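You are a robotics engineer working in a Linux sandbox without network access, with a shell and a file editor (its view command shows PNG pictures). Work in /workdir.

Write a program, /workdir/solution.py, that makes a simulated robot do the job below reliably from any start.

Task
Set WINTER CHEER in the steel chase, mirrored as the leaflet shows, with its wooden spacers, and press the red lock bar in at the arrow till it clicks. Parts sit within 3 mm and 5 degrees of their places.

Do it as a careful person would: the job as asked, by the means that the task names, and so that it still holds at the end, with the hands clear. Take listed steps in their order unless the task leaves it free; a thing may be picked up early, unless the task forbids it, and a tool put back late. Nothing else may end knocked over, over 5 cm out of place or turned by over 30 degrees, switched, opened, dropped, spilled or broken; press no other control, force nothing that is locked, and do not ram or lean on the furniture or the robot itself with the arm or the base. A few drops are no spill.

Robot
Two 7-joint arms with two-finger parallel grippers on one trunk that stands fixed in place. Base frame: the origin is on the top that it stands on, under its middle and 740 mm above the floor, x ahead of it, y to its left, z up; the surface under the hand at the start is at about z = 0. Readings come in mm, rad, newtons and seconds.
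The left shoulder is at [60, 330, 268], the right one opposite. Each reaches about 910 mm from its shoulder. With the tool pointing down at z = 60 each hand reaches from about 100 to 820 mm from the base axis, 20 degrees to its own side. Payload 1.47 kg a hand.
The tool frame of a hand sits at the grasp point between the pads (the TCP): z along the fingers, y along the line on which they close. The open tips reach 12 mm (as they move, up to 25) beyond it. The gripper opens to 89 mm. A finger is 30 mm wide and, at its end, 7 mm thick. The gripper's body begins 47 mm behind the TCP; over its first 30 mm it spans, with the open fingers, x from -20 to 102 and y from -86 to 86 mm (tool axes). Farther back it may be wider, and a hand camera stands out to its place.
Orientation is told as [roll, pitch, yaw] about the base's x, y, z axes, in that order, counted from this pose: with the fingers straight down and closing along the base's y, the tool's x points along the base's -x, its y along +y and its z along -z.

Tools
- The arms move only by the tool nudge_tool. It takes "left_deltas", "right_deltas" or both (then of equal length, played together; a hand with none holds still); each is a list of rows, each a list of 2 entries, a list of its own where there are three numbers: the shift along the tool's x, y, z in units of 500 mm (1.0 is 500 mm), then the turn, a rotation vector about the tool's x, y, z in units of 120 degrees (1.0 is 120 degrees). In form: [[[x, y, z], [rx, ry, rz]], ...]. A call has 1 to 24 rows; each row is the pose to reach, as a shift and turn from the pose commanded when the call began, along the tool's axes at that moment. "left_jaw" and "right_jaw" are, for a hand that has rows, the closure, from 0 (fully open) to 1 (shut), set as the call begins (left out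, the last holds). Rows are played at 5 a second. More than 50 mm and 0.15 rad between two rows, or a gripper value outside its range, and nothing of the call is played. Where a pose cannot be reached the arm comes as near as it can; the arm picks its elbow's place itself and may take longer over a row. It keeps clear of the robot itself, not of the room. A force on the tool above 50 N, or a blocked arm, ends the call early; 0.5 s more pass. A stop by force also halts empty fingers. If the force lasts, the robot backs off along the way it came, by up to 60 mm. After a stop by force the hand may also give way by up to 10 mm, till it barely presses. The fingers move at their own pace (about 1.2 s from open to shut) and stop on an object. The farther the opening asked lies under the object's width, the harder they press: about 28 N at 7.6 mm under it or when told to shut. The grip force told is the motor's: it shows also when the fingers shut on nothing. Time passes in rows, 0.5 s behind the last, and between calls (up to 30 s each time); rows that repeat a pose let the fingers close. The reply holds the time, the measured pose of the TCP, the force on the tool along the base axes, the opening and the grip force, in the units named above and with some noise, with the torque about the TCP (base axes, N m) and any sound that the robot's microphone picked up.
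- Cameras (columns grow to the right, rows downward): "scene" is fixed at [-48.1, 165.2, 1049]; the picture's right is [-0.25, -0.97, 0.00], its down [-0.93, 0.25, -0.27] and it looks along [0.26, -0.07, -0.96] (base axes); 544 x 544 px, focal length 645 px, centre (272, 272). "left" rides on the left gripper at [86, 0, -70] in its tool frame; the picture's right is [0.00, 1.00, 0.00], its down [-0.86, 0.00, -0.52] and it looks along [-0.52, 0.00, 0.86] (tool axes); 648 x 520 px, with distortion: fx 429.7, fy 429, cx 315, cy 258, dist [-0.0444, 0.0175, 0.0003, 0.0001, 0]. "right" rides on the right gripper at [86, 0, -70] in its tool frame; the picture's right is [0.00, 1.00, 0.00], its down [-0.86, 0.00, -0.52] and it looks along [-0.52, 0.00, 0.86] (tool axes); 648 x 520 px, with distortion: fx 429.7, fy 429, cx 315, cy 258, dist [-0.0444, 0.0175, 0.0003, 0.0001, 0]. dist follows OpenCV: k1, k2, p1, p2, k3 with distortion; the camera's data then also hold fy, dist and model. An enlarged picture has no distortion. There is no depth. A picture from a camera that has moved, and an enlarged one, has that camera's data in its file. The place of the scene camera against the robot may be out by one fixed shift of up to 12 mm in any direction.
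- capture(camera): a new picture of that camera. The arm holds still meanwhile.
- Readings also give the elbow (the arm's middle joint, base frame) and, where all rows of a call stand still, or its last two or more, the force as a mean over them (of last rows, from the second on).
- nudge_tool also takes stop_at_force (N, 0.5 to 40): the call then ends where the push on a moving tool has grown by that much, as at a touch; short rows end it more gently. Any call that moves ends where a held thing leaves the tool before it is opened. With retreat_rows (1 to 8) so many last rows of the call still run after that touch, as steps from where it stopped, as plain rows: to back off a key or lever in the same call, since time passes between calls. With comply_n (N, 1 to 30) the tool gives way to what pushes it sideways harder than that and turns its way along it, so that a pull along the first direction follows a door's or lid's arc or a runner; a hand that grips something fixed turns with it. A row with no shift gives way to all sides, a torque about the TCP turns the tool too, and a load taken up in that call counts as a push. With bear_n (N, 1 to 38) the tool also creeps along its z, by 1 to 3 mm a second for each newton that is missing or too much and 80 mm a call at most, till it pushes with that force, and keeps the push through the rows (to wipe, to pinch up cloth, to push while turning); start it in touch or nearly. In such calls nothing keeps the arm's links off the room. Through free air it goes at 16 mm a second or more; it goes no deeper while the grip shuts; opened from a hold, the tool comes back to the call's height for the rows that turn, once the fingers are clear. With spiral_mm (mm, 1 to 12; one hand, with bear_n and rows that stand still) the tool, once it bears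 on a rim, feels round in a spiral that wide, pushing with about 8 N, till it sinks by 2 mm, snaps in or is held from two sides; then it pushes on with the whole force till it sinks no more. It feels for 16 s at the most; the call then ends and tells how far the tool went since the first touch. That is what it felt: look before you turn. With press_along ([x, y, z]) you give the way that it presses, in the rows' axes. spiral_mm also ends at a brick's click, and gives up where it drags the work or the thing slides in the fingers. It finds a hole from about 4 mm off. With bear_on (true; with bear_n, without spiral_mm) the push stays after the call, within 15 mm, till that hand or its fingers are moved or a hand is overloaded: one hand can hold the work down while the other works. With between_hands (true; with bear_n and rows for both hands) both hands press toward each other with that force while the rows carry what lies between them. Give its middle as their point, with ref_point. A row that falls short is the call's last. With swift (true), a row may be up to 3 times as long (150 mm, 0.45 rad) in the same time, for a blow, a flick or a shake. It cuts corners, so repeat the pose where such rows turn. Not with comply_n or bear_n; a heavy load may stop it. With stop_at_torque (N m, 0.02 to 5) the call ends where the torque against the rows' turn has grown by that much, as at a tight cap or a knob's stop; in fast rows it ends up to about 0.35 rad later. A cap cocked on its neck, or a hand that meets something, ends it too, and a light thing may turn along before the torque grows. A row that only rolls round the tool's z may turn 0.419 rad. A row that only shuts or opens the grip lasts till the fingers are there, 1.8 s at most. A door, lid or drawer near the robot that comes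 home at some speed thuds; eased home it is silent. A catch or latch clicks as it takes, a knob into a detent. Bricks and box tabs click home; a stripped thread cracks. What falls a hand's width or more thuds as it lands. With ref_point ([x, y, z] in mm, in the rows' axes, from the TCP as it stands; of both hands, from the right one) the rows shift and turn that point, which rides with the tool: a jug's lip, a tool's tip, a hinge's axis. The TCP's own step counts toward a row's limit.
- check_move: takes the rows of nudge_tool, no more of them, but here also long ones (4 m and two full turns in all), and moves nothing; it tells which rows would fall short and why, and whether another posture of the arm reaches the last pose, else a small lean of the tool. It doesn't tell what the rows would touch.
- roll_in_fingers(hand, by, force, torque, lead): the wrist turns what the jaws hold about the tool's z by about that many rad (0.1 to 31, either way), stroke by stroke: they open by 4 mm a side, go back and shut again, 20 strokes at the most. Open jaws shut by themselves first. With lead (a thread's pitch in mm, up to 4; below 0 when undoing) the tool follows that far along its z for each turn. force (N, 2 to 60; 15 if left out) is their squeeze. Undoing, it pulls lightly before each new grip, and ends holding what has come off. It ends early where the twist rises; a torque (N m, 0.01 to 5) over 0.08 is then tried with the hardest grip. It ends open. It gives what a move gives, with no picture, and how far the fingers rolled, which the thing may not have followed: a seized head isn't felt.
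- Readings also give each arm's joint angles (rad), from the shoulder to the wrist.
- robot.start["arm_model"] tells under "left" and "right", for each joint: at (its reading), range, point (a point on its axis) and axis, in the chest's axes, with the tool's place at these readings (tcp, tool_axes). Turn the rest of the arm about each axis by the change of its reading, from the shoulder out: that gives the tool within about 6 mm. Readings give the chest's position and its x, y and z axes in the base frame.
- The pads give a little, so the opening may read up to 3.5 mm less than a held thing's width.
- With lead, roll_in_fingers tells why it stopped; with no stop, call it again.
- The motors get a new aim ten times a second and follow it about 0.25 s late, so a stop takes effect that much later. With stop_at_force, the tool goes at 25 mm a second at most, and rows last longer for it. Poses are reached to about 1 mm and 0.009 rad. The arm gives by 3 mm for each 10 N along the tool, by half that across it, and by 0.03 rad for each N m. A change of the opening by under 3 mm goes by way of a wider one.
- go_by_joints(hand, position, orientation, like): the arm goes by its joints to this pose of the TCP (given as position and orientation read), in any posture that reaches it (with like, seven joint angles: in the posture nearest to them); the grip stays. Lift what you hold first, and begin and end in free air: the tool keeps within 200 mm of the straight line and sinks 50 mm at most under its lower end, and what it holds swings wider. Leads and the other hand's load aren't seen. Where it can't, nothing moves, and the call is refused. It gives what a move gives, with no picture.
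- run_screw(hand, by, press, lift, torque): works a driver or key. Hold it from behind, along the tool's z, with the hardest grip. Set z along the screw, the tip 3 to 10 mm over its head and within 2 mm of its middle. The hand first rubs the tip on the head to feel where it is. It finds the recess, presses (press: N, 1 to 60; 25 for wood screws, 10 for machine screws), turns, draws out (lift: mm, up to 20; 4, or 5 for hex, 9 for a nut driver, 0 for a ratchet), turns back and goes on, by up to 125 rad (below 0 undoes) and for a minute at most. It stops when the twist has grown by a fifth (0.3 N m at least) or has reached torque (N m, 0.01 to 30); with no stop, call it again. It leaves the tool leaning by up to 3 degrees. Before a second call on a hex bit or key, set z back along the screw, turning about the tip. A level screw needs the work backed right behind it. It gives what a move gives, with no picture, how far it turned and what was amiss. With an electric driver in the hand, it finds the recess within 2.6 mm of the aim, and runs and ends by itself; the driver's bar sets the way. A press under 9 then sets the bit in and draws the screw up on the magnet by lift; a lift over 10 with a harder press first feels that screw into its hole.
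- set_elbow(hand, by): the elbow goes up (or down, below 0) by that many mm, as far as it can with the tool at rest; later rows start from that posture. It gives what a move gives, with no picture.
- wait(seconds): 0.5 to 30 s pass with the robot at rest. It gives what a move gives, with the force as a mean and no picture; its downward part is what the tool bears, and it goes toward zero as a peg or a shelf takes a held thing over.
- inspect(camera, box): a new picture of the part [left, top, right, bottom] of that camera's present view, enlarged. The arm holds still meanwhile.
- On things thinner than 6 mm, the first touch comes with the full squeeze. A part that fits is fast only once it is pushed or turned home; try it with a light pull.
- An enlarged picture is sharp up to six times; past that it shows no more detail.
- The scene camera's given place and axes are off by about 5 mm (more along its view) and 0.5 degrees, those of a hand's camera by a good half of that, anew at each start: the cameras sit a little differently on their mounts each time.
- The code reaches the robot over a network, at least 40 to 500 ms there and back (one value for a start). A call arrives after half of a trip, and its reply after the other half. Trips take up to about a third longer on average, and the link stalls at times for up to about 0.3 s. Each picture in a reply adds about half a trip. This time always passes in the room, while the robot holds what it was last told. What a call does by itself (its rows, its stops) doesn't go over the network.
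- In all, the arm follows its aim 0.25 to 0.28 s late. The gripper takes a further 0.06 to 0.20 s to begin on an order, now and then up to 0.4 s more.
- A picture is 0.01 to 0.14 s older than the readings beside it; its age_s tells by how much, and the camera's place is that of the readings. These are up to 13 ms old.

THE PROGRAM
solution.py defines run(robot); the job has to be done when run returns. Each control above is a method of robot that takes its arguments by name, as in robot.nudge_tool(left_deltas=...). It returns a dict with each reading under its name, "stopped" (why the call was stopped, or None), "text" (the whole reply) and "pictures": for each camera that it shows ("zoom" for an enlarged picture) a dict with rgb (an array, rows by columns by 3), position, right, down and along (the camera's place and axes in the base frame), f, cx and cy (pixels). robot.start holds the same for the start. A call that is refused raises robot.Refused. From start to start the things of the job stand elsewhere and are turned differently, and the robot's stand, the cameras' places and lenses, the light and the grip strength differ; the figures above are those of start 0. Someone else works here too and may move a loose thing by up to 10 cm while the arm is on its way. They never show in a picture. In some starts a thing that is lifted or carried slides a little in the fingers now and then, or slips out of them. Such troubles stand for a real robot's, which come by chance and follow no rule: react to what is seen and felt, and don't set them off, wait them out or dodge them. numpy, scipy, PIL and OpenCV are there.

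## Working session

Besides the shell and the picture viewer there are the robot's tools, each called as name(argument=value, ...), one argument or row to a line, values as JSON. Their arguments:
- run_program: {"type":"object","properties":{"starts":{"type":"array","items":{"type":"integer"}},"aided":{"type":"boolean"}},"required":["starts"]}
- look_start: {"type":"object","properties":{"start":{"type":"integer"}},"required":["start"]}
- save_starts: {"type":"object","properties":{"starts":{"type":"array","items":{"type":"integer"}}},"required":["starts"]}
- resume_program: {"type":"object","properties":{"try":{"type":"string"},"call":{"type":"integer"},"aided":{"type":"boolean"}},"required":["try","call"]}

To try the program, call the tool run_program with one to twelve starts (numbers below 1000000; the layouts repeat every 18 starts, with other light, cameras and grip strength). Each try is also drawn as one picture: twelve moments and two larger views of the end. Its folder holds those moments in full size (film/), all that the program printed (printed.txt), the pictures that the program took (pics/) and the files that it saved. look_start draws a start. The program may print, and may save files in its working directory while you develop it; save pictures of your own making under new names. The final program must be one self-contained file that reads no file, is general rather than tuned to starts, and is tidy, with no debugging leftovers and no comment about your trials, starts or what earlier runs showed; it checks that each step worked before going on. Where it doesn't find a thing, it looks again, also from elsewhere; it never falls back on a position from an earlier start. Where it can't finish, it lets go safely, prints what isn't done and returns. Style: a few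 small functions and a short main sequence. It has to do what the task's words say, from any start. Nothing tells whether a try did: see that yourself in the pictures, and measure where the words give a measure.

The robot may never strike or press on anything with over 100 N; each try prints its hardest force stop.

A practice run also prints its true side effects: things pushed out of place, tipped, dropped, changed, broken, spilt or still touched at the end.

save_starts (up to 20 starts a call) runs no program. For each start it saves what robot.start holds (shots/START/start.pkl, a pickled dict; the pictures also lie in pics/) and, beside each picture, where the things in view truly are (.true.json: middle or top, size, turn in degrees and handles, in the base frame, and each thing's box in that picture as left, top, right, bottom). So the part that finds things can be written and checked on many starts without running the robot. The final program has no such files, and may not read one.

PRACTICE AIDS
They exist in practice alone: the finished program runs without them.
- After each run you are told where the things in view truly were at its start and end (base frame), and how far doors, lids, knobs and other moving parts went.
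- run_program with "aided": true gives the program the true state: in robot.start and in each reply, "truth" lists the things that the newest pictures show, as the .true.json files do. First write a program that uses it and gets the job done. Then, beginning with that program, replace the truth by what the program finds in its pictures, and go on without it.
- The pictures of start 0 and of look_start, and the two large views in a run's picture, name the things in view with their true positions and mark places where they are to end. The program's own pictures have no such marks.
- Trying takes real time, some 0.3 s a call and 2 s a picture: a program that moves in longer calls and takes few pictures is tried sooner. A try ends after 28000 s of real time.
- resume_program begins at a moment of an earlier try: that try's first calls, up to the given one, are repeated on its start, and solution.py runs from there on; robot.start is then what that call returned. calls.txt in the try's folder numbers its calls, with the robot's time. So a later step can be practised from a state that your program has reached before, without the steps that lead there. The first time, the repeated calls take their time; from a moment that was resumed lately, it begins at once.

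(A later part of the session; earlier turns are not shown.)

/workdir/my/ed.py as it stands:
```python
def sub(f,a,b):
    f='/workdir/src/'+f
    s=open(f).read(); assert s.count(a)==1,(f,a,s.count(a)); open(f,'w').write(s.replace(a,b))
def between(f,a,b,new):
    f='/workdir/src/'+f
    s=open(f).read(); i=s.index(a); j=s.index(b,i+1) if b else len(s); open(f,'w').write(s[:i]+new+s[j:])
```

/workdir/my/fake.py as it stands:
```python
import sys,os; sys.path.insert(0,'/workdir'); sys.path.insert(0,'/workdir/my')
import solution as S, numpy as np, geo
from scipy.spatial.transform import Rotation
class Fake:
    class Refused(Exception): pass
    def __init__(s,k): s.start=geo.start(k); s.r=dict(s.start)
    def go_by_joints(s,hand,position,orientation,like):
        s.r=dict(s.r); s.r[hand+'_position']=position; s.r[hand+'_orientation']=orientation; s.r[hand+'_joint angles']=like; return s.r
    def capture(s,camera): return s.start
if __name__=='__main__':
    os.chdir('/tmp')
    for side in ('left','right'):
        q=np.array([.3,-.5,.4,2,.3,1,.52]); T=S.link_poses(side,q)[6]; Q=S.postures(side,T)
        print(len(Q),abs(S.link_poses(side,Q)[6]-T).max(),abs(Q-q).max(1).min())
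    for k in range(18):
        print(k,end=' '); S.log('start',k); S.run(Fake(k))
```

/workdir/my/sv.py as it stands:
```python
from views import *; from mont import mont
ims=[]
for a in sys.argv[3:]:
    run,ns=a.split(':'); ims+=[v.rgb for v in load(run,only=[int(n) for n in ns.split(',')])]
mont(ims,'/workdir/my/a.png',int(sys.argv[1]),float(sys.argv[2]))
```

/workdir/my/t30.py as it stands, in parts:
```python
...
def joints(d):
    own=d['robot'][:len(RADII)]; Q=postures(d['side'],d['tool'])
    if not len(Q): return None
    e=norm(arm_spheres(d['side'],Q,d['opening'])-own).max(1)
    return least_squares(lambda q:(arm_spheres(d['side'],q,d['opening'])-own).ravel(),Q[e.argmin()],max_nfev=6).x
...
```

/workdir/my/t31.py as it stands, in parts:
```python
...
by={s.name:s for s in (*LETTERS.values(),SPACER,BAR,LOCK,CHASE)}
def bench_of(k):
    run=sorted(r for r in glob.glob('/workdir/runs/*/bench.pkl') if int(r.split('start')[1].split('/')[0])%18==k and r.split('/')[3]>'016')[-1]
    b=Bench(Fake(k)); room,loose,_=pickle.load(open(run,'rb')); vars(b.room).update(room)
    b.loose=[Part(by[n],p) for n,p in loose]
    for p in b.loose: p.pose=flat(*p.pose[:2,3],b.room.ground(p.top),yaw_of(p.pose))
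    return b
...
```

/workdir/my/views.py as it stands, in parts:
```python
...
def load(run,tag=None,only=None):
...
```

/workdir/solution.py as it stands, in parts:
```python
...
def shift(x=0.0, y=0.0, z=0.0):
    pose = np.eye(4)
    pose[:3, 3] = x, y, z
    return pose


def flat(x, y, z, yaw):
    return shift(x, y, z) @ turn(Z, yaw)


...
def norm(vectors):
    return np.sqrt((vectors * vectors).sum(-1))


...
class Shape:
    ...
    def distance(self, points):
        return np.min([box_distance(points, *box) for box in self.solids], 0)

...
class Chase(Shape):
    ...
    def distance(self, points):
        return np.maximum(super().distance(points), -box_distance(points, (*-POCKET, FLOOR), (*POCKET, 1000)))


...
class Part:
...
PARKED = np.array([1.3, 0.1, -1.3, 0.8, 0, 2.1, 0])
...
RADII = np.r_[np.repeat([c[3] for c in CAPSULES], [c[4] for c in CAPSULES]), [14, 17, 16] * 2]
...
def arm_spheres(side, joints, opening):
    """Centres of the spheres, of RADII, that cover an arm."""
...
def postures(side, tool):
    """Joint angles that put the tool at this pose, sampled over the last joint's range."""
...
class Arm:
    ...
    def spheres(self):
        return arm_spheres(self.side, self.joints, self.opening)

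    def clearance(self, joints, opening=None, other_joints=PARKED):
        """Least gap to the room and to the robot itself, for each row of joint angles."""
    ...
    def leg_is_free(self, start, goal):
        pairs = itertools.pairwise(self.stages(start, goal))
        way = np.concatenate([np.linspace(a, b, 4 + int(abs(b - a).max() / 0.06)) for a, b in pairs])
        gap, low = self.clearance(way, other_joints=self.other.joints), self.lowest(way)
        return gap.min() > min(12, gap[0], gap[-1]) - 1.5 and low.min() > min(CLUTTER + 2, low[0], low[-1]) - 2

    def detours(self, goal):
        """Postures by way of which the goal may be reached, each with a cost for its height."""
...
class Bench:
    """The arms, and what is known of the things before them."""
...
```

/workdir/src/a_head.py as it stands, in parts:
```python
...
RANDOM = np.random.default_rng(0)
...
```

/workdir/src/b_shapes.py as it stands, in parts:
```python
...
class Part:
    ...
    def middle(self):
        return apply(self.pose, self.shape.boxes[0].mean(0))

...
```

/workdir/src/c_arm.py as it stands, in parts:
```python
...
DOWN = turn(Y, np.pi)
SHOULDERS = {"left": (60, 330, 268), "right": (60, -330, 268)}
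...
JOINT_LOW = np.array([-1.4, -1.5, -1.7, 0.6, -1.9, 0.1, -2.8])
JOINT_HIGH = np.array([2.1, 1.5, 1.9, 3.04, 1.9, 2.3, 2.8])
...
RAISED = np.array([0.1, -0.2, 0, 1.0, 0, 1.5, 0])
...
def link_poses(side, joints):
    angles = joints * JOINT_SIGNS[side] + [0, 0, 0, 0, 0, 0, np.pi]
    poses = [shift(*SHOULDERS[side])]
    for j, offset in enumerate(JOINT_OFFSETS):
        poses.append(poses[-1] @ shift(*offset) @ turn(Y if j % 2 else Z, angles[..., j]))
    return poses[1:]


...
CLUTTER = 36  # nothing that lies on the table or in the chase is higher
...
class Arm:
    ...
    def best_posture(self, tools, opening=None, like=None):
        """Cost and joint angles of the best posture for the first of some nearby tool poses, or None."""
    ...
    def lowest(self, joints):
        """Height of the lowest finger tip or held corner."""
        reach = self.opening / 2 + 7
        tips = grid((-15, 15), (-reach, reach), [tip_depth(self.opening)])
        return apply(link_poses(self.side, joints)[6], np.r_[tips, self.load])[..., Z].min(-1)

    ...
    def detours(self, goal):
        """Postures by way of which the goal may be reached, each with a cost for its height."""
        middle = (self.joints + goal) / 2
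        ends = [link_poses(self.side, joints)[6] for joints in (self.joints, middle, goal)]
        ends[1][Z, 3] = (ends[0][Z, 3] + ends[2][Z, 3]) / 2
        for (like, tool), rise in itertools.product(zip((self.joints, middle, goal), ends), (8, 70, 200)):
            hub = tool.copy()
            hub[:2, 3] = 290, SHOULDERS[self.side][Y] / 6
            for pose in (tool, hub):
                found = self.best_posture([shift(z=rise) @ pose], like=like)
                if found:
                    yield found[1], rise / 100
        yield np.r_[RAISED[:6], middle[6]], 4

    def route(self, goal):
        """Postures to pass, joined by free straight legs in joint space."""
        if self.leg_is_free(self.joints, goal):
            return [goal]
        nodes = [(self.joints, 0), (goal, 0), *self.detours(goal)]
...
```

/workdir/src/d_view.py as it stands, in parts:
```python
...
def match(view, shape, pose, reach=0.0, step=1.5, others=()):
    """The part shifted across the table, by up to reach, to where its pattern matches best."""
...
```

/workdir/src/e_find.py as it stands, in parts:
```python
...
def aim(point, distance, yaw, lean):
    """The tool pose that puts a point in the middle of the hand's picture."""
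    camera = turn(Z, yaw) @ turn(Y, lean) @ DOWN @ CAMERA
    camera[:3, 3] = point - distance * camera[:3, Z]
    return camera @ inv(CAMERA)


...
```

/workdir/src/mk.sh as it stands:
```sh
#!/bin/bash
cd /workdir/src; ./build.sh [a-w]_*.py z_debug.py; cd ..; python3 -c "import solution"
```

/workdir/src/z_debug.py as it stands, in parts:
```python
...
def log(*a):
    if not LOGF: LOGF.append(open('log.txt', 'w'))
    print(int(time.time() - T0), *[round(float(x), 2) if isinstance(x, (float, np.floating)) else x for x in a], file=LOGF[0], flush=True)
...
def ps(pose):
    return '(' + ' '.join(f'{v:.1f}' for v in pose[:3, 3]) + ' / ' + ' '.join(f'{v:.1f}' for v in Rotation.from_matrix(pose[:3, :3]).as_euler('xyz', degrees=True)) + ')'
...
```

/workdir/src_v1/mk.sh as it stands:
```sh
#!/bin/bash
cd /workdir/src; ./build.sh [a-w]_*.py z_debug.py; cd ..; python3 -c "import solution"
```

```bash
cd /workdir/my; cat > st.py <<'EOF'
import views, time
from t31 import *
import solution as S
S.log=print
def joints_of(side,sph,tool,opening):
    from scipy.optimize import least_squares
    Q=postures(side,tool); e=norm(arm_spheres(side,Q,opening)-sph).sum(1); q=Q[e.argmin()]
    return least_squares(lambda q:(arm_spheres(side,q,opening)-sph).ravel(),q).x
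def state(run,n,room=None):
    v=views.load(run,only=[n])[0]; b=Bench(Fake(0))
    if room is None:
        room,loose,_=pickle.load(open(f'/workdir/runs/{run}/bench.pkl','rb')); b.loose=[Part(by[n],p) for n,p in loose]
    vars(b.room).update(room)
    arm=[a for a in b.arms if a.side==v.side][0]
    arm.joints=joints_of(v.side,v.robot[:len(RADII)],v.tool,v.opening); arm.tool=v.tool; arm.opening=v.opening; arm.other.joints=PARKED
    return b,arm,v
EOF
cat > t34.py <<'EOF'
from st import *
mat=flat(258,41,0,0)
b,arm,v=state('024_start118',34,dict(mat=mat,leaflet=mat@shift(175,-27),leaflet_half=216,wall=mat@shift(0,-539)))
print(arm.side,arm.joints,arm.clearance(arm.joints[None]),arm.clearance(PARKED[None]))
def prof(a,c): return arm.clearance(np.linspace(a,c,12),other_joints=arm.other.joints).round()
print(prof(arm.joints,PARKED))
for q,t in arm.detours(PARKED): print(q,t,prof(arm.joints,q),arm.leg_is_free(arm.joints,q),arm.leg_is_free(q,PARKED))
own=arm.spheres(); print((b.room.distance(own)-RADII).round())
EOF
python3 t34.py
```

```text
right [-0.17 -0.53  0.23  2.28  0.47  1.39 -1.63] [38.08] [36.49]
[ 38.  16.  -1. -14. -22. -25. -23. -17.  -8.   5.  20.  36.]
[-0.21 -0.54  0.25  2.26  0.48  1.42 -1.64] 0.08 [38. 39. 39. 40. 40. 41. 41. 42. 42. 43. 43. 44.] True False
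[ 0.06 -0.71  0.47  2.34  0.63  1.33 -1.24] 0.08 [38. 38. 38. 38. 37. 37. 37. 36. 35. 35. 34. 33.] True False
[-0.15 -0.5   0.18  2.07  0.44  1.56 -1.56] 0.7 [38. 38. 37. 36. 36. 35. 35. 34. 34. 33. 33. 32.] True False
[ 0.01 -0.68  0.44  2.15  0.6   1.49 -1.2 ] 0.7 [38. 38. 38. 39. 39. 39. 39. 38. 38. 38. 38. 38.] True False
[-0.36 -0.35  0.3   1.54  0.48  1.92 -1.48] 2.0 [38. 39. 40. 41. 42. 42. 42. 43. 42. 42. 42. 41.] True False
[ 0.03 -0.49  0.38  1.66  0.51  1.77 -1.04] 2.0 [38. 37. 36. 35. 34. 34. 33. 32. 32. 32. 32. 32.] True False
[-0.39 -0.19  0.25  1.54  0.4   1.79 -0.96] 0.08 [38. 38. 38. 38. 37. 36. 35. 33. 31. 29. 26. 23.] True False
[-0.01 -0.59  0.41  1.85  0.54  1.67 -0.44] 0.08 [38. 38. 38. 38. 37. 37. 37. 37. 37. 37. 37. 37.] True False
[-0.63 -0.06  0.48  1.21  0.41  1.99 -0.88] 0.7 [38. 41. 43. 43. 43. 42. 39. 36. 31. 26. 19. 12.] True False
[-0.02 -0.47  0.41  1.58  0.51  1.81 -0.36] 0.7 [38. 37. 37. 36. 36. 36. 36. 36. 36. 36. 36. 37.] True False
[ 0.94  0.17 -1.04  0.66  0.08  2.17 -0.04] 0.08 [ 38.  20.   6.  -5. -11. -13. -12.  -7.   1.  12.  26.  42.] False True
[ 0.1  -0.2   0.    1.    0.    1.5  -0.82] 4 [38. 33. 29. 25. 21. 18. 15. 13. 11.  9.  8.  8.] True False
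[106. 106. 106. 106. 106. 106. 106. 193. 198. 202. 128. 133. 137. 167. 115.  63.  75.  84. 158. 158. 158. 118. 116. 114. 159. 156. 154. 173. 188. 208. 188. 226. 203. 181. 195. 187. 226. 226. 153.
 153. 146. 252. 245. 226.]
```

```bash
cd /workdir/my; cat > e1.py <<'EOF'
from ed import *
sub('c_arm.py','''        yield np.r_[RAISED[:6], middle[6]], 4
''','''        yield np.r_[RAISED[:6], middle[6]], 4
        scattered = np.clip(RANDOM.normal(np.linspace(self.joints, goal, 300), 0.4), JOINT_LOW + 0.1, JOINT_HIGH - 0.1)
        room = np.minimum(self.clearance(scattered, other_joints=self.other.joints), self.lowest(scattered) - CLUTTER)
        for joints in RANDOM.permutation(scattered[room > 25])[:25]:
            yield joints, 5
''')
EOF
python3 e1.py; ../src/mk.sh; cat > t34.py <<'EOF'
from st import *
mat=flat(258,41,0,0)
b,arm,v=state('024_start118',34,dict(mat=mat,leaflet=mat@shift(175,-27),leaflet_half=216,wall=mat@shift(0,-539)))
own=arm_spheres('right',(arm.joints+PARKED)/2,89); d=b.room.distance(own)-RADII; print(d.argmin(),d.min(),own[d.argmin()])
for i in range(5):
    t=time.time()
    try: r=arm.route(PARKED); print(time.time()-t,[ps(link_poses('right',q)[6]) for q in r])
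    except Trouble as e: print(e,time.time()-t)
S.log=lambda *a:0
for k in [10,13,14,5,9,2,7]:
    b=bench_of(k); n=f=rnd=0; t=time.time()
    for arm,x,y,yaw in itertools.product(b.arms,(130,270,410),(-150,0,160,320),range(4)):
        y = SHOULDERS[arm.side][Y] - y * np.sign(SHOULDERS[arm.side][Y])
        for tool in (aim(RANDOM.uniform(-25,25,3)+(x,y,400),0,yaw*np.pi/2,.35), flat(x+RANDOM.uniform(-70,70),y+RANDOM.uniform(-70,70),79,yaw*np.pi/2+RANDOM.uniform(-.7,.7))@DOWN):
          if found:=arm.best_posture([tool],89):
            arm.joints=found[1]; arm.other.joints=PARKED; n+=1
            try: r=arm.route(PARKED); rnd+=len(r)>2
            except Trouble: f+=1; print(arm.side,ps(tool),arm.clearance(arm.joints[None]))
    print(k,n,f,rnd,round(time.time()-t))
EOF
python3 t34.py
```

```text
15 0.6989618233096735 [  61.34 -442.3   555.04]
0.3385782241821289 ['(446.2 -176.2 295.2 / -164.4 8.8 116.9)', '(446.7 -295.3 621.9 / 174.4 -12.2 1.3)']
0.26100921630859375 ['(386.0 -63.1 331.4 / -170.4 22.8 72.2)', '(446.7 -295.3 621.9 / 174.4 -12.2 1.3)']
0.2847933769226074 ['(193.5 3.6 321.4 / -136.8 -22.7 90.5)', '(446.7 -295.3 621.9 / 174.4 -12.2 1.3)']
0.31755709648132324 ['(292.8 -155.2 186.8 / -121.9 12.4 117.6)', '(446.7 -295.3 621.9 / 174.4 -12.2 1.3)']
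0.3079841136932373 ['(360.6 28.3 541.9 / -154.8 -34.0 79.7)', '(446.7 -295.3 621.9 / 174.4 -12.2 1.3)']
10 114 0 7 10
13 116 0 1 3
14 130 0 0 3
5 125 0 0 4
9 122 0 0 4
2 123 0 8 14
7 135 0 0 4
```

```bash
cd /workdir; awk '$1>=300 && $1<=316' runs/024_start109/log.txt | cut -c1-190; echo; awk '$1>=752 && $1<=772' runs/024_start109/log.txt | grep -v slot | cut -c1-190
```

```text
302 leg right 196.5 (240.0 210.4 73.2 / -178.8 -2.4 90.2) off 0.01 err [-0.31  0.33  0.37] w 18.0 
302 view 54
303 in hand spacing bar(239.2 210.7 41.6 / -1.5 0.9 -89.9) 0.92 0.96; change (-0.5 -0.4 -0.8 / -1.4 1.0 -0.0)
303 big spacing bar(238.8 199.7 0.6 / -0.7 -0.1 86.1) 0.16 0.34;
304 view 55
306 small [209.79 272.95  19.  ] U(222.0 268.6 -0.1 / 0.6 0.0 -92.8) 0.57 0.59; C(222.0 268.6 -0.2 / -1.0 -0.2 87.1) 0.40 0.59;
306 read ('U', 0.54, 0.58) ('U', 0.54, 0.58) ('C', 0.4, 0.5)
309 nudge right 201.1 [-1.78  0.35 40.84] -> (239.3 212.0 52.9 / -179.9 -2.4 90.2) err [0. 0. 0.] F [ 0.3 -0.6  0.4] w 18.0 23.3 stopped in row 10 (right hand): the force on the tool changed
311 view 56
311 in hand spacing bar(239.2 212.4 21.9 / -0.2 1.5 -89.9) 0.93 0.96; change (-0.1 0.1 0.7 / 0.3 0.7 0.0)
312 nudge right 202.4 [-0.85  0.04 20.13] -> (239.9 211.7 52.0 / 179.8 -2.3 90.2) err [0. 0. 0.] F [ 0.8 -0.1  0.5] w 18.0 23.7 stopped in row 3 (right hand): the force on the tool changed b
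313 nudge right 203.8 [0. 0. 0.] -> (239.9 210.6 51.9 / -179.8 -2.1 90.2) err [ 0.  -1.1 -0.1] F [ 0.2 -0.5 -0.6] w 25.2 0.1 
313 nudge right 204.9 [  0.  -0. -20.] -> (240.7 210.1 70.9 / -179.8 -2.1 90.2) err [ 0.88 -0.8  -1.08] F [0.  0.  0.4] w 25.2 0.0 
313 TROUBLE2 the right arm cannot go there: it found no way there; nothing moved
314 leg right 207.0 (266.5 189.9 160.1 / 180.0 -17.3 140.1) off 0.01 err [-0.02  0.22  0.09] w 25.2 
315 nudge right 208.8 [0. 0. 0.] -> (266.5 190.0 159.9 / 180.0 -17.3 140.1) err [-0.02  0.32 -0.11] F [0.2 0.1 0. ] w 89.0 0.0 
316 view 57

752 nudge left 729.5 [0. 0. 0.] -> (446.1 295.4 621.8 / -174.4 -12.3 -1.3) err [-0.57  0.1  -0.07] F [ 0.1  0.2 -0.2] w 58.6 0.0 
756 leg right 732.1 (435.3 -52.1 414.6 / -163.8 -12.4 28.3) off 0.05 err [-0.71  0.27 -0.03] w 88.8 
757 leg right 734.2 (446.1 -294.9 622.1 / 174.3 -12.5 1.3) off 0.05 err [-0.57  0.4   0.23] w 88.8 
758 leg left 736.2 (497.9 -97.8 369.0 / 169.4 -12.2 24.9) off 0.03 err [-0.06 -0.11 -0.15] w 58.6 
758 TROUBLE the left arm cannot go there: it found no way there; nothing moved
758 nudge left 737.5 [  0.  -0. -20.] -> (493.5 -96.8 388.0 / 169.3 -12.1 24.8) err [ 0.79 -0.71 -0.38] F [-1.2 -0.1  0.2] w 58.6 0.0 
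758 TROUBLE2 the left arm cannot go there: it found no way there; nothing moved
759 leg left 740.5 (237.6 -5.2 146.6 / 180.0 -17.2 -1.5) off 0.01 err [ 0.29 -0.8   0.43] w 58.6 
760 nudge left 741.8 [0. 0. 0.] -> (237.5 -5.2 146.5 / 180.0 -17.2 -1.5) err [ 0.19 -0.8   0.33] F [-0.2  0.4 -0.2] w 88.9 0.2 
761 view 151
761 chase chase(274.1 -5.6 0.0 / -0.1 0.1 -91.4) 0.94 0.92; change (0.2 -0.3 0.1 / 0.0 0.1 0.1) 
763 PLAN E(156.8 -288.5 -1.2 / -3.6 -1.0 61.0) 0.99 0.94; left (-0.0 -8.6 32.8 / -180.0 20.1 -90.0) 5.27 (416.0 34.0 0.0 / 0.0 0.0 -90.0)
764 nudge left 745.5 [0. 0. 0.] -> (237.5 -5.2 146.4 / 180.0 -17.2 -1.5) err [ 0.19 -0.8   0.23] F [ 0.6 -0.2  0. ] w 38.8 0.0 
764 TROUBLE the left arm cannot go there: it found no way there; nothing moved
765 nudge left 746.7 [ -0.   0. -20.] -> (230.9 -5.4 166.0 / 180.0 -17.2 -1.5) err [-0.5  -1.16  0.72] F [-0.9  0.1 -0.3] w 38.8 0.0 
765 TROUBLE2 the left arm cannot go there: it found no way there; nothing moved
766 leg left 749.3 (475.1 99.8 390.5 / -177.7 -8.9 5.8) off 0.1 err [-0.26 -1.13 -0.6 ] w 38.8 
767 leg left 751.2 (446.3 295.3 622.3 / -174.5 -12.3 -1.3) off 0.01 err [-0.37 -0.    0.43] w 38.8 
768 leg right 753.9 (464.7 -124.8 401.7 / -173.2 -12.5 77.3) off 0.01 err [-0.57  0.04 -0.08] w 88.8 
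769 leg right 755.8 (289.9 -55.1 167.2 / 179.9 -17.0 139.8) off 0.01 err [-0.1 -0.1 -0. ] w 88.8 
770 leg right 757.8 (469.2 -129.6 401.6 / -172.6 -12.9 76.5) off 0.07 err [-0.04 -0.96  0.65] w 88.8 
771 leg right 759.8 (446.2 -295.4 622.2 / 174.4 -12.0 1.1) off 0.04 err [-0.47 -0.1   0.33] w 88.8 
772 leg left 762.0 (449.3 -66.2 455.8 / -176.3 -13.7 -59.7) off 0.01 err [0.54 1.22 0.86] w 38.8 
```

```bash
cd /workdir; awk '$1>=270 && $1<=301' runs/024_start109/log.txt | grep -vE "view|small|read|big" | tail -14 | cut -c1-170; grep -h "cannot go there" runs/02*/log.txt | grep TROUBLE2 | cut -d' ' -f3- | sort | uniq -c; grep -c . runs/024_start109/calls.txt; grep -i refus runs/024_start109/calls.txt | head
```

```text
280 in hand spacing bar(239.9 233.7 22.3 / -0.0 0.4 -89.8) 0.92 0.94; change (-0.0 -0.0 0.1 / -0.2 0.1 0.0)
281 nudge right 178.6 [  0.21   0.04 -20.73] -> (240.3 232.5 75.4 / 179.9 -0.6 90.4) err [ 0.4  -1.7   0.77] F [ 0.6 -0.3 -0.7] w 18.0 23.8 
283 leg right 181.0 (239.8 221.4 74.1 / -179.9 0.1 1.6) off 0.02 err [-0.1   0.5  -0.13] w 18.0 
285 leg right 183.3 (240.0 209.2 73.7 / 179.7 -0.3 -89.9) off 0.01 err [-0.01 -0.11  0.15] w 18.0 
287 in hand spacing bar(239.8 209.9 42.3 / 0.6 -0.1 90.0) 0.91 0.88; change (0.0 0.1 0.2 / 0.5 -0.2 0.0)
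289 nudge right 186.0 [-0.24  0.01 41.86] -> (240.9 209.6 52.5 / -180.0 -0.2 -89.7) err [0. 0. 0.] F [ 0.  -1.  -0.6] w 18.0 23.5 stopped in row 10 (right hand): the forc
290 in hand spacing bar(240.9 210.6 21.9 / -0.1 -1.9 90.2) 0.90 0.88; change (0.2 -0.1 0.8 / -0.3 -1.6 0.0)
291 nudge right 187.2 [  0.07   0.   -22.42] -> (239.5 207.8 76.7 / -180.0 -0.1 -89.7) err [-1.4  -1.8   1.78] F [ 0.1  1.3 -1.1] w 18.0 23.6 
292 leg right 188.1 (239.9 232.3 72.6 / -179.9 -2.1 -89.8) off 0.01 err [-0.12  0.26 -0.03] w 18.0 
293 in hand spacing bar(239.9 232.6 41.6 / 0.5 -0.5 90.0) 0.91 0.80; change (0.4 0.2 -0.4 / 0.7 -0.7 -0.0)
295 nudge right 190.7 [-1.37  0.2  41.27] -> (240.2 232.1 53.7 / -179.7 -1.8 -89.8) err [0. 0. 0.] F [-0.5 -0.6 -0.7] w 18.0 23.8 stopped in row 9 (right hand): the force
296 in hand spacing bar(240.1 232.6 22.9 / 0.7 -0.8 90.1) 0.90 0.79; change (-0.0 0.1 0.2 / 0.4 0.1 0.0)
297 nudge right 191.7 [  0.63  -0.1  -20.45] -> (239.9 232.3 75.9 / -179.9 -2.5 -89.8) err [-0.3   0.2   1.74] F [ 0.1 -0.4 -0.6] w 18.0 23.2 
299 leg right 194.1 (239.8 221.3 73.9 / -179.9 0.3 -0.4) off 0.03 err [-0.34  0.3  -0.25] w 18.0 
      2 the left arm cannot go there: it found no way there; nothing moved
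      3 the right arm cannot go there: it found no way there; nothing moved
726
```

```bash
cd /workdir; awk '$1>=440 && $1<=585' runs/024_start117/log.txt | grep -vE "small|read|big| leg " | sed -E 's/ err \[[^]]*\]//; s/stopped in row ([0-9]+).*/STOP\1/; s/nudge (l|r)[a-z]+ [0-9.]+/n/' | grep -A62 -m1 "PLAN N" | cut -c1-140
```

```text
499 PLAN N(467.1 12.3 0.7 / 0.3 0.2 179.7) 0.98 0.80; left (-4.0 -0.0 37.2 / 180.0 0.0 -0.0) 1.39 direct
500 n [0. 0. 0.] -> (358.6 -23.7 146.3 / 179.9 -17.1 179.2) F [ 0.  -0.3  0.7] w 57.9 0.0 
502 view 87
502 confirm N(466.4 12.0 -0.1 / 0.0 -0.1 179.8) 0.95 0.93; 
503 n [ 0.63 -0.34 24.81] -> (470.9 11.3 55.0 / -179.9 0.0 179.7) F [0.3 0.  0.6] w 57.9 0.1 
505 view 88
505 confirm N(466.8 12.4 -0.0 / 0.1 0.1 179.6) 0.92 0.93; 
506 n [-0.24  0.44  2.95] -> (469.8 12.0 51.7 / -179.9 0.0 179.7) F [0.4 0.2 0.9] w 57.9 0.0 
507 n [-0.  0. 15.] -> (469.8 11.9 36.8 / -179.9 0.0 179.7) F [ 0.3  0.2 -0.2] w 57.9 0.0 
508 n [0. 0. 0.] -> (469.9 11.8 37.1 / -179.9 0.0 179.7) F [-0.5  0.1  1.2] w 42.1 25.6 
509 n [ -0.05  -0.08 -42.  ] -> (470.3 12.7 78.7 / -179.8 0.0 179.7) F [0.3 0.  0.5] w 42.1 24.9 
510 view 89
511 in hand N(467.6 12.8 40.9 / 0.2 0.3 -179.9) 0.87 0.75; change (-0.3 0.5 -0.7 / 0.0 0.0 0.6)
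514 view 90
514 in hand N(354.8 -35.1 41.7 / 0.1 0.1 -90.9) 0.88 0.78; change (-0.4 0.1 -0.2 / 0.0 0.3 -0.1)
514 chase near chase(321.6 -23.4 -0.4 / 0.3 -0.0 -90.9) 0.91 0.93; (-0.1 0.4 -0.3 / 0.2 0.1 -0.0)
515 n [0.05 0.21 7.8 ] -> (354.0 -33.0 71.9 / -179.7 -0.6 -91.2) F [ 0.2  0.1 -0.5] w 42.1 25.7 
516 n [-0.11  0.   15.  ] -> (354.5 -34.2 58.8 / -179.8 -0.6 -91.3) F [-0.6 -0.5  3.5] w 42.1 25.3 
517 n [2.02 3.49 1.01] -> (353.4 -36.1 58.6 / -179.6 -0.7 -91.2) F [1.2 1.8 5.1] w 42.1 25.5 
519 view 91
519 in hand N(353.7 -39.0 20.5 / 1.0 -0.4 -91.3) 0.88 0.78; change (-0.1 0.2 -0.1 / 0.5 0.0 -0.5)
519 at (-2.7 2.6 12.5 / 0.9 -0.2 -0.4)
520 n [  0.16  -0.09 -13.51] -> (351.2 -35.0 68.4 / -179.7 -0.6 -91.2) F [ 0.2 -0.2  0.5] w 42.1 24.9 
521 view 92
521 in hand N(351.3 -37.8 30.3 / 0.5 -0.3 -91.0) 0.88 0.81; change (0.0 -0.1 0.0 / -0.4 -0.0 0.4)
522 n [-2.26 -3.56 -3.69] -> (355.6 -32.0 74.0 / 179.9 -0.3 -91.3) F [ 0.2  0.4 -0.2] w 42.1 25.7 
524 n [-0.1  -0.02 15.  ] -> (354.9 -32.7 58.9 / 179.9 -0.3 -91.3) F [-0.3  0.   0.2] w 42.1 24.9 
525 n [2.01 3.49 1.02] -> (352.8 -34.1 58.6 / -180.0 -0.3 -91.3) F [1.3 0.3 4.1] w 42.1 25.5 
526 view 93
526 in hand N(352.9 -36.7 20.5 / 0.5 -0.0 -91.3) 0.88 0.77; change (-0.0 0.1 -0.0 / 0.3 0.0 -0.3)
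526 at (-4.9 1.7 12.5 / 0.4 0.1 -0.4)
527 n [  0.07  -0.   -13.5 ] -> (352.2 -34.0 70.5 / 179.9 -0.2 -91.3) F [ 0.7 -0.1  0. ] w 42.1 25.6 
528 view 94
528 in hand N(352.1 -36.5 32.3 / 0.1 0.1 -90.9) 0.88 0.81; change (-0.1 -0.1 -0.1 / -0.3 0.0 0.3)
529 n [-1.28 -1.94 -0.09] -> (354.4 -32.8 71.3 / 179.9 -0.9 -91.3) F [-0.4  0.  -0.6] w 42.1 25.3 
531 n [-0.11 -0.02 15.  ] -> (353.8 -33.0 58.8 / -180.0 -1.0 -91.3) F [ 0.9 -1.1  0.3] w 42.1 25.8 STOP6
532 view 95
532 in hand N(353.8 -36.1 20.8 / 0.3 -0.7 -91.2) 0.88 0.78; change (0.1 0.1 0.1 / 0.2 -0.0 -0.3)
532 at (-5.6 2.6 12.8 / 0.2 -0.5 -0.3)
533 n [  0.23   0.   -13.24] -> (353.3 -32.4 72.5 / 179.9 -1.0 -91.3) F [-0.2  0.2 -0.5] w 42.1 25.4 
534 view 96
535 in hand N(353.1 -35.8 34.6 / -0.0 -1.0 -90.9) 0.88 0.83; change (0.3 -0.1 0.2 / -0.3 -0.4 0.3)
535 n [-0.32 -0.95  0.11] -> (355.0 -32.1 72.2 / 179.9 0.1 -91.2) F [ 0.6  0.  -0.3] w 42.1 25.7 
536 n [ 0.    0.01 15.  ] -> (355.0 -32.6 59.1 / 179.9 0.1 -91.3) F [0.3 0.3 0.7] w 42.1 25.5 STOP5
538 view 97
538 in hand N(354.9 -35.0 21.1 / 0.1 0.3 -91.1) 0.88 0.76; change (-0.2 0.1 -0.1 / 0.2 0.3 -0.3)
538 at (-6.6 3.7 13.0 / 0.0 0.5 -0.2)
539 n [ -0.03   0.03 -12.95] -> (355.0 -32.6 71.9 / 179.9 0.1 -91.2) F [ 0.1 -0.9  0.2] w 42.1 25.1 
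540 view 98
540 in hand N(354.8 -35.0 33.9 / -0.0 0.4 -90.9) 0.88 0.81; change (-0.0 -0.1 0.0 / -0.2 0.0 0.2)
540 n [0.13 0.23 0.03] -> (354.2 -33.5 71.6 / -179.7 -0.2 -91.3) F [ 0.1 -0.1  0.1] w 42.1 25.3 
542 n [-0.09  0.   15.  ] -> (354.4 -33.0 59.0 / -179.8 -0.3 -91.2) F [0.1 1.1 3.1] w 42.1 24.8 
543 n [2.02 3.49 1.01] -> (351.8 -34.6 58.8 / -179.6 -0.6 -91.1) F [2.  1.7 5.4] w 42.1 25.8 
544 n [-0.04  0.    6.43] -> (351.1 -35.0 58.7 / -179.6 -0.6 -91.2) F [0.5 0.2 1.3] w 42.1 24.7 STOP3
545 view 99
545 in hand N(351.2 -37.7 20.8 / 0.3 -0.1 -91.2) 0.87 0.80; change (-0.2 -0.0 0.1 / -0.2 0.3 -0.4)
545 at (-3.9 0.1 12.7 / 0.2 0.1 -0.3)
546 n [  0.15  -0.09 -13.26] -> (349.6 -34.0 71.1 / -179.7 -0.6 -91.1) F [ 0.2  0.9 -0.3] w 42.1 25.4 
548 view 100
548 in hand N(349.7 -36.7 33.2 / 0.2 -0.2 -91.0) 0.87 0.81; change (0.1 -0.0 0.0 / -0.1 -0.2 0.2)
548 n [-2.27 -3.48  0.01] -> (353.5 -31.8 70.9 / -179.7 -0.6 -91.1) F [0.2 0.8 0. ] w 42.1 25.1 
549 n [-0.11  0.07 15.  ] -> (353.4 -32.7 58.5 / -179.6 -0.7 -91.1) F [1.  1.3 3.9] w 42.1 25.3 
550 n [2.  3.5 1. ] -> (351.6 -34.8 58.4 / -179.5 -0.7 -91.1) F [1.6 1.4 4.4] w 42.1 25.7 
```

```bash
cd /workdir; F='s/ err \[[^]]*\]//; s/stopped in row ([0-9]+).*/STOP\1/; s/nudge (l|r)[a-z]+ [0-9.]+/n/'; awk '$1<=499' runs/024_start117/log.txt | grep -vE "small|read|big| leg " | sed -E "$F" | grep -A300 -m1 "PLAN I" > /tmp/x.txt; grep -nE "PLAN|slot|TROUBLE| at " /tmp/x.txt | cut -c1-120; grep -A12 -m1 "chase near" /tmp/x.txt | cut -c1-130
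```

```text
1:372 PLAN I(487.3 30.8 1.3 / 0.4 0.1 -124.2) 0.98 0.95; left (-10.2 -0.0 37.2 / 180.0 0.0 -0.0) 3.61 direct
24:394 at (0.3 0.7 6.3 / 1.7 -1.0 -1.2)
28:396 at (0.4 -0.0 6.1 / 1.2 -0.3 -1.2)
34:401 slot spacing bar (-0.7 -0.4 -0.1 / -0.0 0.1 -0.7) 0.97 0.96 
35:401 slot W (0.1 -0.1 0.0 / 0.0 -0.1 0.1) 0.93 0.9 
36:401 slot I (-2.2 -1.3 0.0 / -0.1 0.0 -1.8) 0.54 0.42 
40:404 slot I (-2.4 -0.4 0.0 / 0.1 -0.0 1.0) 0.69 0.68 
41:406 PLAN N(195.7 -340.0 -1.3 / -0.5 -1.3 6.5) 0.98 0.80; left (9.0 -0.0 33.1 / 180.0 0.0 -0.0) 3.63 (467.0 -10.0 0.0 
66:434 slot spacing bar (-0.6 -0.7 -0.1 / 0.1 0.1 -0.3) 0.97 0.59 
67:434 slot W (0.1 -0.1 -0.0 / 0.1 0.1 0.2) 0.9 0.9 
68:434 slot I (-1.6 -3.4 0.0 / -0.0 0.0 -0.2) 0.69 0.68 
69:434 PLAN N(465.3 -10.4 0.5 / -0.6 -0.2 -179.3) 0.98 0.80; left (-4.0 -0.0 37.2 / 180.0 0.0 -0.0) 1.39 direct
90:453 at (-8.4 4.0 12.9 / 0.3 0.3 -0.1)
98:459 at (-7.1 3.4 12.9 / 0.1 -0.1 -0.2)
107:465 at (-5.6 1.7 12.8 / 0.2 -0.1 -0.1)
114:469 at (-6.7 1.3 24.0 / -0.0 0.0 0.0)
122:475 at (-7.3 4.6 12.8 / 0.1 -0.4 0.1)
131:483 at (-6.9 0.8 12.5 / -0.1 -0.2 0.1)
135:485 TROUBLE the N does not go in
145:495 TROUBLE2 the N does not go in
149:499 slot spacing bar (-0.2 -5.3 -0.1 / 0.2 0.1 -2.3) 0.97 0.75 
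150:499 slot W (0.0 -0.2 -0.0 / -0.0 0.1 0.1) 0.92 0.84 
151:499 slot I (-0.2 -2.7 0.0 / 0.0 -0.0 0.3) 0.82 0.52 
152:499 PLAN N(467.1 12.3 0.7 / 0.3 0.2 179.7) 0.98 0.80; left (-4.0 -0.0 37.2 / 180.0 0.0 -0.0) 1.39 direct
388 chase near chase(321.1 -23.5 -0.4 / 0.3 0.0 -90.9) 0.92 0.83; (0.1 -0.3 -0.3 / 0.1 0.0 0.4)
389 n [-0.2   0.33  8.01] -> (355.1 -44.1 70.0 / -179.0 -1.5 -91.7) F [-0.4 -0.4 -0.3] w 42.0 25.8 
391 n [-0.36  0.26 14.99] -> (353.9 -43.7 56.5 / -179.0 -1.5 -91.7) F [ 0.4 -0.4  0.3] w 42.0 26.1 
391 n [2.01 3.84 0.98] -> (349.6 -47.3 55.7 / -178.9 -1.6 -91.7) F [-0.7 -0.8 -0.1] w 42.0 25.6 
392 n [-0.12  0.09  5.  ] -> (349.7 -46.4 51.0 / -179.0 -1.5 -91.7) F [ 0.  -0.4 -0.4] w 42.0 25.9 
393 n [ 5.71 -0.04  0.14] -> (350.8 -50.8 51.1 / -179.0 -1.5 -91.6) F [-0.6  1.7  0.1] w 42.0 26.3 
394 view 58
394 in hand I(351.3 -62.4 14.3 / 1.9 -1.0 -92.5) 0.96 0.85; change (0.7 0.5 0.5 / 1.7 -0.8 -1.4)
394 at (0.3 0.7 6.3 / 1.7 -1.0 -1.2)
395 n [-0.19 -0.27  0.33] -> (350.5 -51.3 50.9 / 179.6 -0.8 -90.6) F [-0.7  3.5  1.4] w 42.0 25.7 
396 view 59
396 in hand I(350.6 -62.5 14.1 / 1.4 -0.3 -92.5) 0.96 0.85; change (0.1 0.4 0.1 / 1.0 -0.0 -0.9)
396 at (0.4 -0.0 6.1 / 1.2 -0.3 -1.2)
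```

```bash
cd /workdir; sed -n '2,15p;29,40p;62,64p;146,147p' /tmp/x.txt | cut -c1-130; cd my; python3 sv.py 3 0.8 024_start117:58,59,60,61,$(sed -n '60,66p' /tmp/x.txt | grep view | tail -1 | awk '{print $3}'),86
```

```text
372 n [0. 0. 0.] -> (446.9 295.2 622.0 / -174.2 -12.2 -1.4) F [-0.4  0.6  0.2] w 57.8 0.1 
377 view 54
377 confirm I(487.6 29.6 -0.5 / 0.6 0.2 -124.2) 0.96 0.98; 
378 n [ 0.99 -0.4  25.73] -> (493.2 37.5 56.2 / -179.4 0.4 -124.3) F [-0.5  0.3  0.2] w 57.8 0.0 
379 view 55
379 confirm I(487.5 28.8 -0.4 / 0.4 -2.6 -124.0) 0.97 0.95; 
380 n [-1.8  -0.58  3.5 ] -> (494.4 38.9 52.7 / -179.8 -2.7 -123.8) F [ 1.4 -0.2 -0.7] w 57.8 0.2 
381 n [ 0. -0. 15.] -> (495.2 38.7 36.2 / -179.8 -2.7 -123.8) F [-0.8 -0.6  1.3] w 57.8 0.1 
382 n [0. 0. 0.] -> (495.1 38.7 36.3 / -179.8 -2.7 -123.8) F [ 0.4  0.8 -0.1] w 42.0 25.6 
383 n [  1.91  -0.31 -41.96] -> (493.6 39.9 78.4 / -179.8 -2.7 -123.8) F [ 0.1 -0.4 -0.4] w 42.0 25.5 
384 view 56
384 in hand I(487.0 30.2 41.4 / -0.2 -1.5 -123.6) 0.96 0.86; change (-0.8 0.5 -0.3 / -0.8 1.1 0.4)
388 view 57
388 in hand I(354.4 -55.1 42.1 / -0.2 0.1 -91.2) 0.96 0.85; change (-0.1 -0.1 -0.0 / -0.4 0.2 0.3)
397 n [0. 0. 0.] -> (350.5 -52.2 51.2 / 179.5 -0.7 -90.3) F [0.3 0.  0.5] w 48.9 0.1 
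398 n [  0.   0. -20.] -> (350.5 -51.5 70.2 / 179.5 -0.7 -90.3) F [-0.2  1.1  0.8] w 48.9 0.1 
400 n [0. 0. 0.] -> (295.5 3.4 146.1 / 180.0 -17.3 -46.3) F [-1.2  0.2  0.1] w 88.8 0.1 
401 view 60
401 chase chase(321.5 -23.2 0.1 / 0.2 0.0 -90.9) 0.94 0.91; change (-0.2 0.1 0.2 / -0.0 0.0 0.4) 
401 slot spacing bar (-0.7 -0.4 -0.1 / -0.0 0.1 -0.7) 0.97 0.96 
401 slot W (0.1 -0.1 0.0 / 0.0 -0.1 0.1) 0.93 0.9 
401 slot I (-2.2 -1.3 0.0 / -0.1 0.0 -1.8) 0.54 0.42 
403 n [0. 0. 0.] -> (294.7 -48.9 146.4 / -179.8 -17.0 43.9) F [ 0.8 -0.8  0.4] w 88.8 0.1 
404 view 61
404 chase chase(321.2 -23.0 0.1 / -0.1 -0.1 -90.9) 0.94 0.91; change (-0.2 -0.3 0.0 / -0.2 -0.2 0.0) 
404 slot I (-2.4 -0.4 0.0 / 0.1 -0.0 1.0) 0.69 0.68 
431 n [  0.23   0.03 -11.67] -> (455.7 -10.4 66.3 / 179.8 -1.0 179.7) F [ 0.3 -0.2  0.8] w 48.6 0.0 
433 n [0. 0. 0.] -> (358.4 -23.7 146.0 / 179.8 -17.1 179.3) F [ 0.9 -1.1  0. ] w 89.1 0.1 
434 view 67
497 n [0. 0. 0.] -> (358.7 -23.7 146.4 / 179.9 -17.1 179.2) F [0.4 0.6 0.3] w 89.0 0.0 
498 view 86
```

View /workdir/my/a.png

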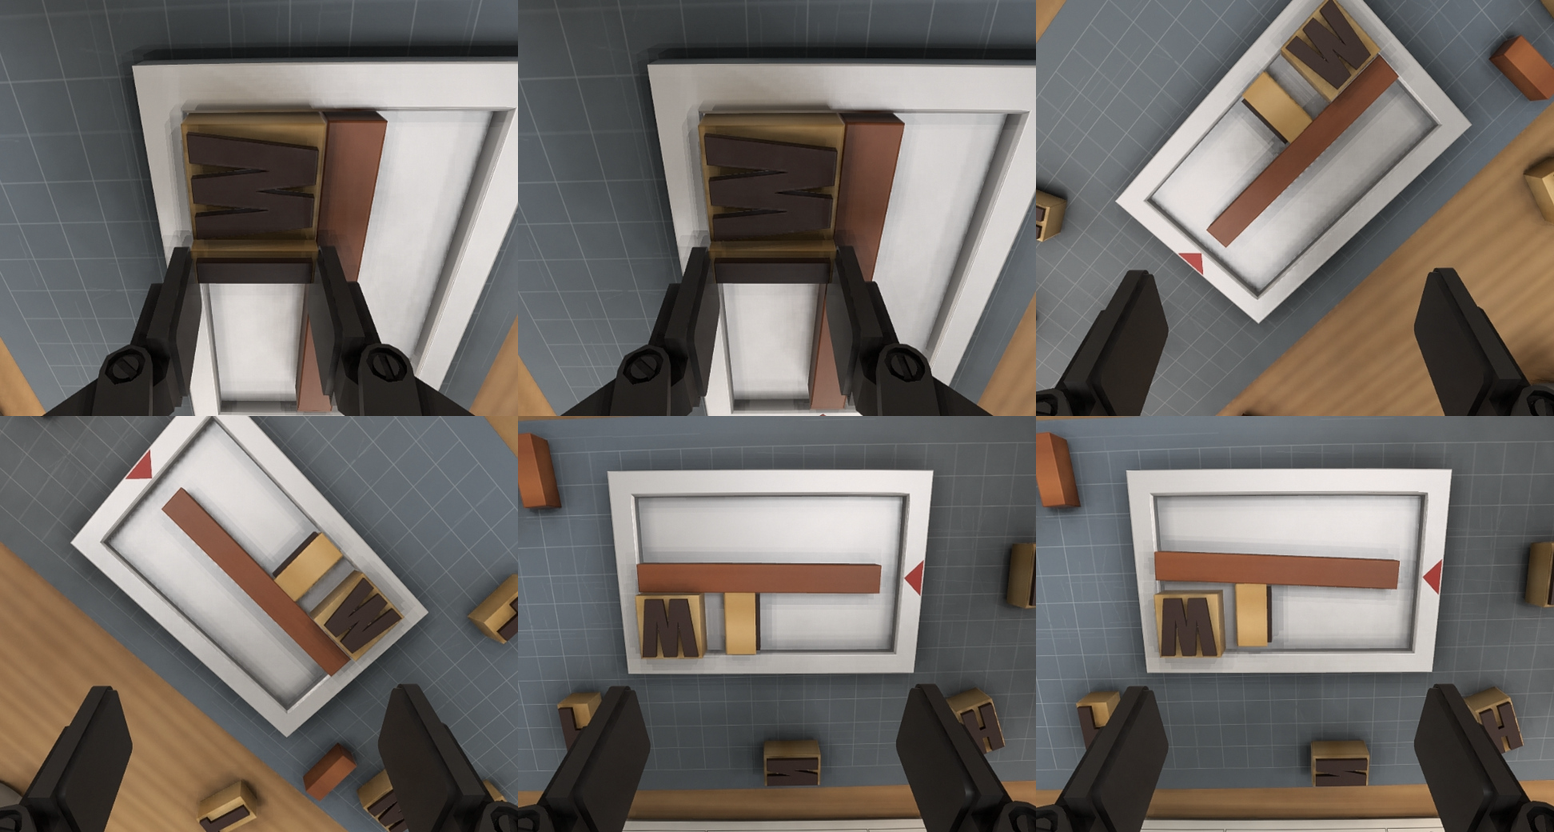

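```bash
cd /workdir; python3 - <<'EOF'
import re,glob,collections,numpy as np
d=collections.defaultdict(list); h=collections.defaultdict(list)
for f in sorted(glob.glob('runs/02[34]*/log.txt')):
    last=None
    for l in open(f):
        m=re.match(r'\d+ slot (.*) \(.*\) (\S+) (\S+)',l)
        if m and '117' not in f: d[m[1]].append((float(m[2])+float(m[3]))/2)
        m=re.match(r'\d+ in hand ([a-zA-Z ]+)\(',l)
        if m: name=m[1]
        m=re.match(r'\d+ at \((\S+) (\S+) (\S+)',l)
        if m: last=(name,float(m[3]))
        if ' chase chase' in l and last: h[last[0]].append(last[1]); last=None
for k,v in d.items(): print(k,len(v),np.percentile(v,[0,1,5,25,50]).round(2),'drop',np.percentile(h[k],[0,50,90,100]).round(1))
EOF
F='s/ err \[[^]]*\]//; s/stopped in row ([0-9]+).*/STOP\1/; s/nudge (l|r)[a-z]+ [0-9.]+/n/'; awk '$1>=705 && $1<=732' runs/024_start114/log.txt | grep -vE "small|read|big| leg |slot|view" | sed -E "$F" | cut -c1-150;  awk '$1>=800 && $1<=830' runs/024_start114/log.txt | grep PLAN;  awk '$1>=310 && $1<=343' runs/024_start114/log.txt | grep -E "PLAN|TROUB|in hand|confirm" | cut -c1-150; grep -E "found (M|T)" runs/024_start114/log.txt
```

```text
spacing bar 358 [0.68 0.78 0.83 0.9  0.94] drop [0.4 1.2 1.8 2.3]
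W 335 [0.83 0.84 0.86 0.9  0.92] drop [2.3 4.  4.8 5.1]
I 313 [0.64 0.82 0.84 0.9  0.92] drop [3.6 4.9 6.1 6.4]
N 288 [0.78 0.78 0.8  0.84 0.87] drop [ 2.1  4.3  5.1 12.6]
T 267 [0.78 0.82 0.84 0.89 0.92] drop [2.3 3.6 4.6 4.8]
E 499 [0.71 0.79 0.83 0.88 0.9 ] drop [0.5 3.2 4.1 6.4]
R 311 [0.7  0.8  0.83 0.87 0.89] drop [0.2 3.2 4.8 6. ]
spacer 260 [0.67 0.75 0.81 0.86 0.89] drop [2.6 4.4 5.1 6.1]
C 184 [0.84 0.85 0.88 0.92 0.93] drop [0.8 2.2 3.4 4.2]
H 164 [0.73 0.79 0.83 0.86 0.9 ] drop [1.2 2.7 3.3 3.5]
lock bar 18 [0.86 0.86 0.88 0.9  0.92] drop [3.1 3.8 4.4 5. ]
706 n [0. 0. 0.] -> (290.1 -18.7 146.1 / 180.0 -17.3 52.2) F [ 0.5  0.4 -0.4] w 88.8 0.0 
707 chase chase(312.8 10.7 0.0 / -0.1 -0.1 -82.9) 0.94 0.85; change (0.2 0.1 -0.1 / -0.0 0.0 -0.0) 
707 PLAN spacer(178.8 -243.7 -1.7 / 1.5 -0.1 121.2) 0.92 0.77; left (-9.8 0.0 36.1 / 180.0 0.0 180.0) 3.66 direct
708 n [0. 0. 0.] -> (446.5 295.6 622.2 / -174.5 -12.4 -1.2) F [-0.2  0.6 -0.6] w 58.0 0.1 
713 confirm spacer(175.8 -237.8 -2.1 / -0.0 0.1 122.3) 0.95 0.85; 
714 n [-6.72 -0.29 24.41] -> (181.6 -246.3 52.5 / 179.9 0.2 -57.7) F [-0.3 -0.2 -0.7] w 58.0 0.1 
718 confirm spacer(175.9 -237.9 -3.1 / -0.3 3.1 122.1) 0.95 0.99; 
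719 n [-2.55  0.22  3.59] -> (179.7 -244.4 48.9 / -179.6 -3.0 -57.7) F [-0.5 -1.   0.9] w 58.0 0.1 
719 n [-0.  0. 15.] -> (179.6 -244.4 47.7 / -179.6 -3.0 -57.7) F [-0.5  1.3  0.3] w 58.0 0.1 left hand out of reach, approached as far as the arm can:
719 TROUBLE there is no room for the fingers
720 n [  0.  -0. -20.] -> (179.0 -243.8 67.8 / -179.6 -3.0 -57.7) F [-0.5  0.7 -0.5] w 58.0 0.1 
720 TROUBLE2 there is no room for the fingers
721 n [0. 0. 0.] -> (283.3 33.2 146.0 / 179.9 -17.4 -37.9) F [-0.2 -0.1  0.1] w 88.6 0.0 
722 chase chase(312.5 10.8 -0.0 / 0.0 -0.1 -82.9) 0.94 0.90; change (-0.1 -0.3 -0.0 / 0.1 0.0 -0.0) 
723 PLAN spacer(175.9 -237.9 -3.1 / -0.3 3.1 122.1) 0.92 0.77; left (-9.8 0.0 36.1 / 180.0 0.0 180.0) 3.75 direct
724 n [0. 0. 0.] -> (283.3 33.2 146.0 / 179.9 -17.4 -37.9) F [ 0.  -0.4 -0.3] w 57.8 0.0 
726 confirm spacer(175.6 -237.2 -2.1 / -0.0 0.1 122.8) 0.95 0.96; 
727 n [-0.12 -0.33 23.47] -> (180.9 -245.2 51.6 / -179.9 0.0 -57.2) F [-0.3 -0.7 -0.2] w 57.8 0.1 
728 confirm spacer(175.7 -237.8 -2.9 / 0.1 3.2 122.7) 0.96 0.97; 
728 n [-2.22  0.21  3.35] -> (179.9 -244.4 48.5 / 179.7 -3.3 -57.2) F [ 0.7  0.3 -0.3] w 57.8 0.1 
729 n [ 0.  0. 15.] -> (180.0 -244.5 47.0 / 179.7 -3.3 -57.2) F [-0.2 -0.1 -0.5] w 57.8 0.0 left hand out of reach, approached as far as the arm can: 
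729 TROUBLE there is no room for the fingers
730 n [  0.  -0. -20.] -> (179.7 -243.1 67.2 / 179.7 -3.3 -57.2) F [-1.3  0.8  0.2] w 57.8 0.1 
730 TROUBLE2 there is no room for the fingers
732 n [0. 0. 0.] -> (188.4 -225.7 223.3 / -180.0 -17.4 -139.7) F [-0.3  0.  -0.3] w 88.7 0.1 
806 PLAN spacer(175.8 -237.9 -1.9 / 0.1 0.6 122.2) 0.95 0.75; left (-0.0 -0.0 33.2 / -180.0 0.0 -90.0) 1.94 (445.0 -29.0 0.0 / 0.0 0.0 0.0)
829 PLAN spacer(445.2 -30.2 2.2 / -1.0 0.5 -0.4) 0.95 0.75; left (-9.8 -0.0 36.1 / 180.0 0.0 -0.0) 1.24 direct
315 in hand W(350.3 -48.8 12.2 / 0.2 -0.3 -83.2) 0.93 0.76; change (0.0 0.1 0.1 / 0.4 -0.3 0.0)
321 PLAN I(112.7 -19.2 -0.5 / 1.1 0.0 -11.2) 0.96 0.88; right (8.2 -0.0 31.6 / 180.0 20.1 -0.0) 4.42 (335.0 -161.0 0.0 / 0.0 0.0 0.0)
327 confirm I(109.8 -17.0 -2.1 / -0.1 -0.0 -11.2) 0.98 0.89; 
330 confirm I(109.7 -16.9 -2.1 / -0.0 0.1 -11.4) 0.97 0.87; 
334 in hand I(115.8 -17.0 39.1 / 4.0 -22.5 -22.1) 0.97 0.92; change (7.0 1.5 -0.8 / 4.2 -22.7 -10.7)
335 TROUBLE the arm cannot reach the place
342 TROUBLE2 the arm cannot reach the place
158 found T(225.8 -172.9 1.9 / -1.1 1.1 134.0) 0.98 0.71; 
186 found M(270.0 -229.1 -1.1 / -0.2 0.0 -92.8) 0.96 0.79; 
```

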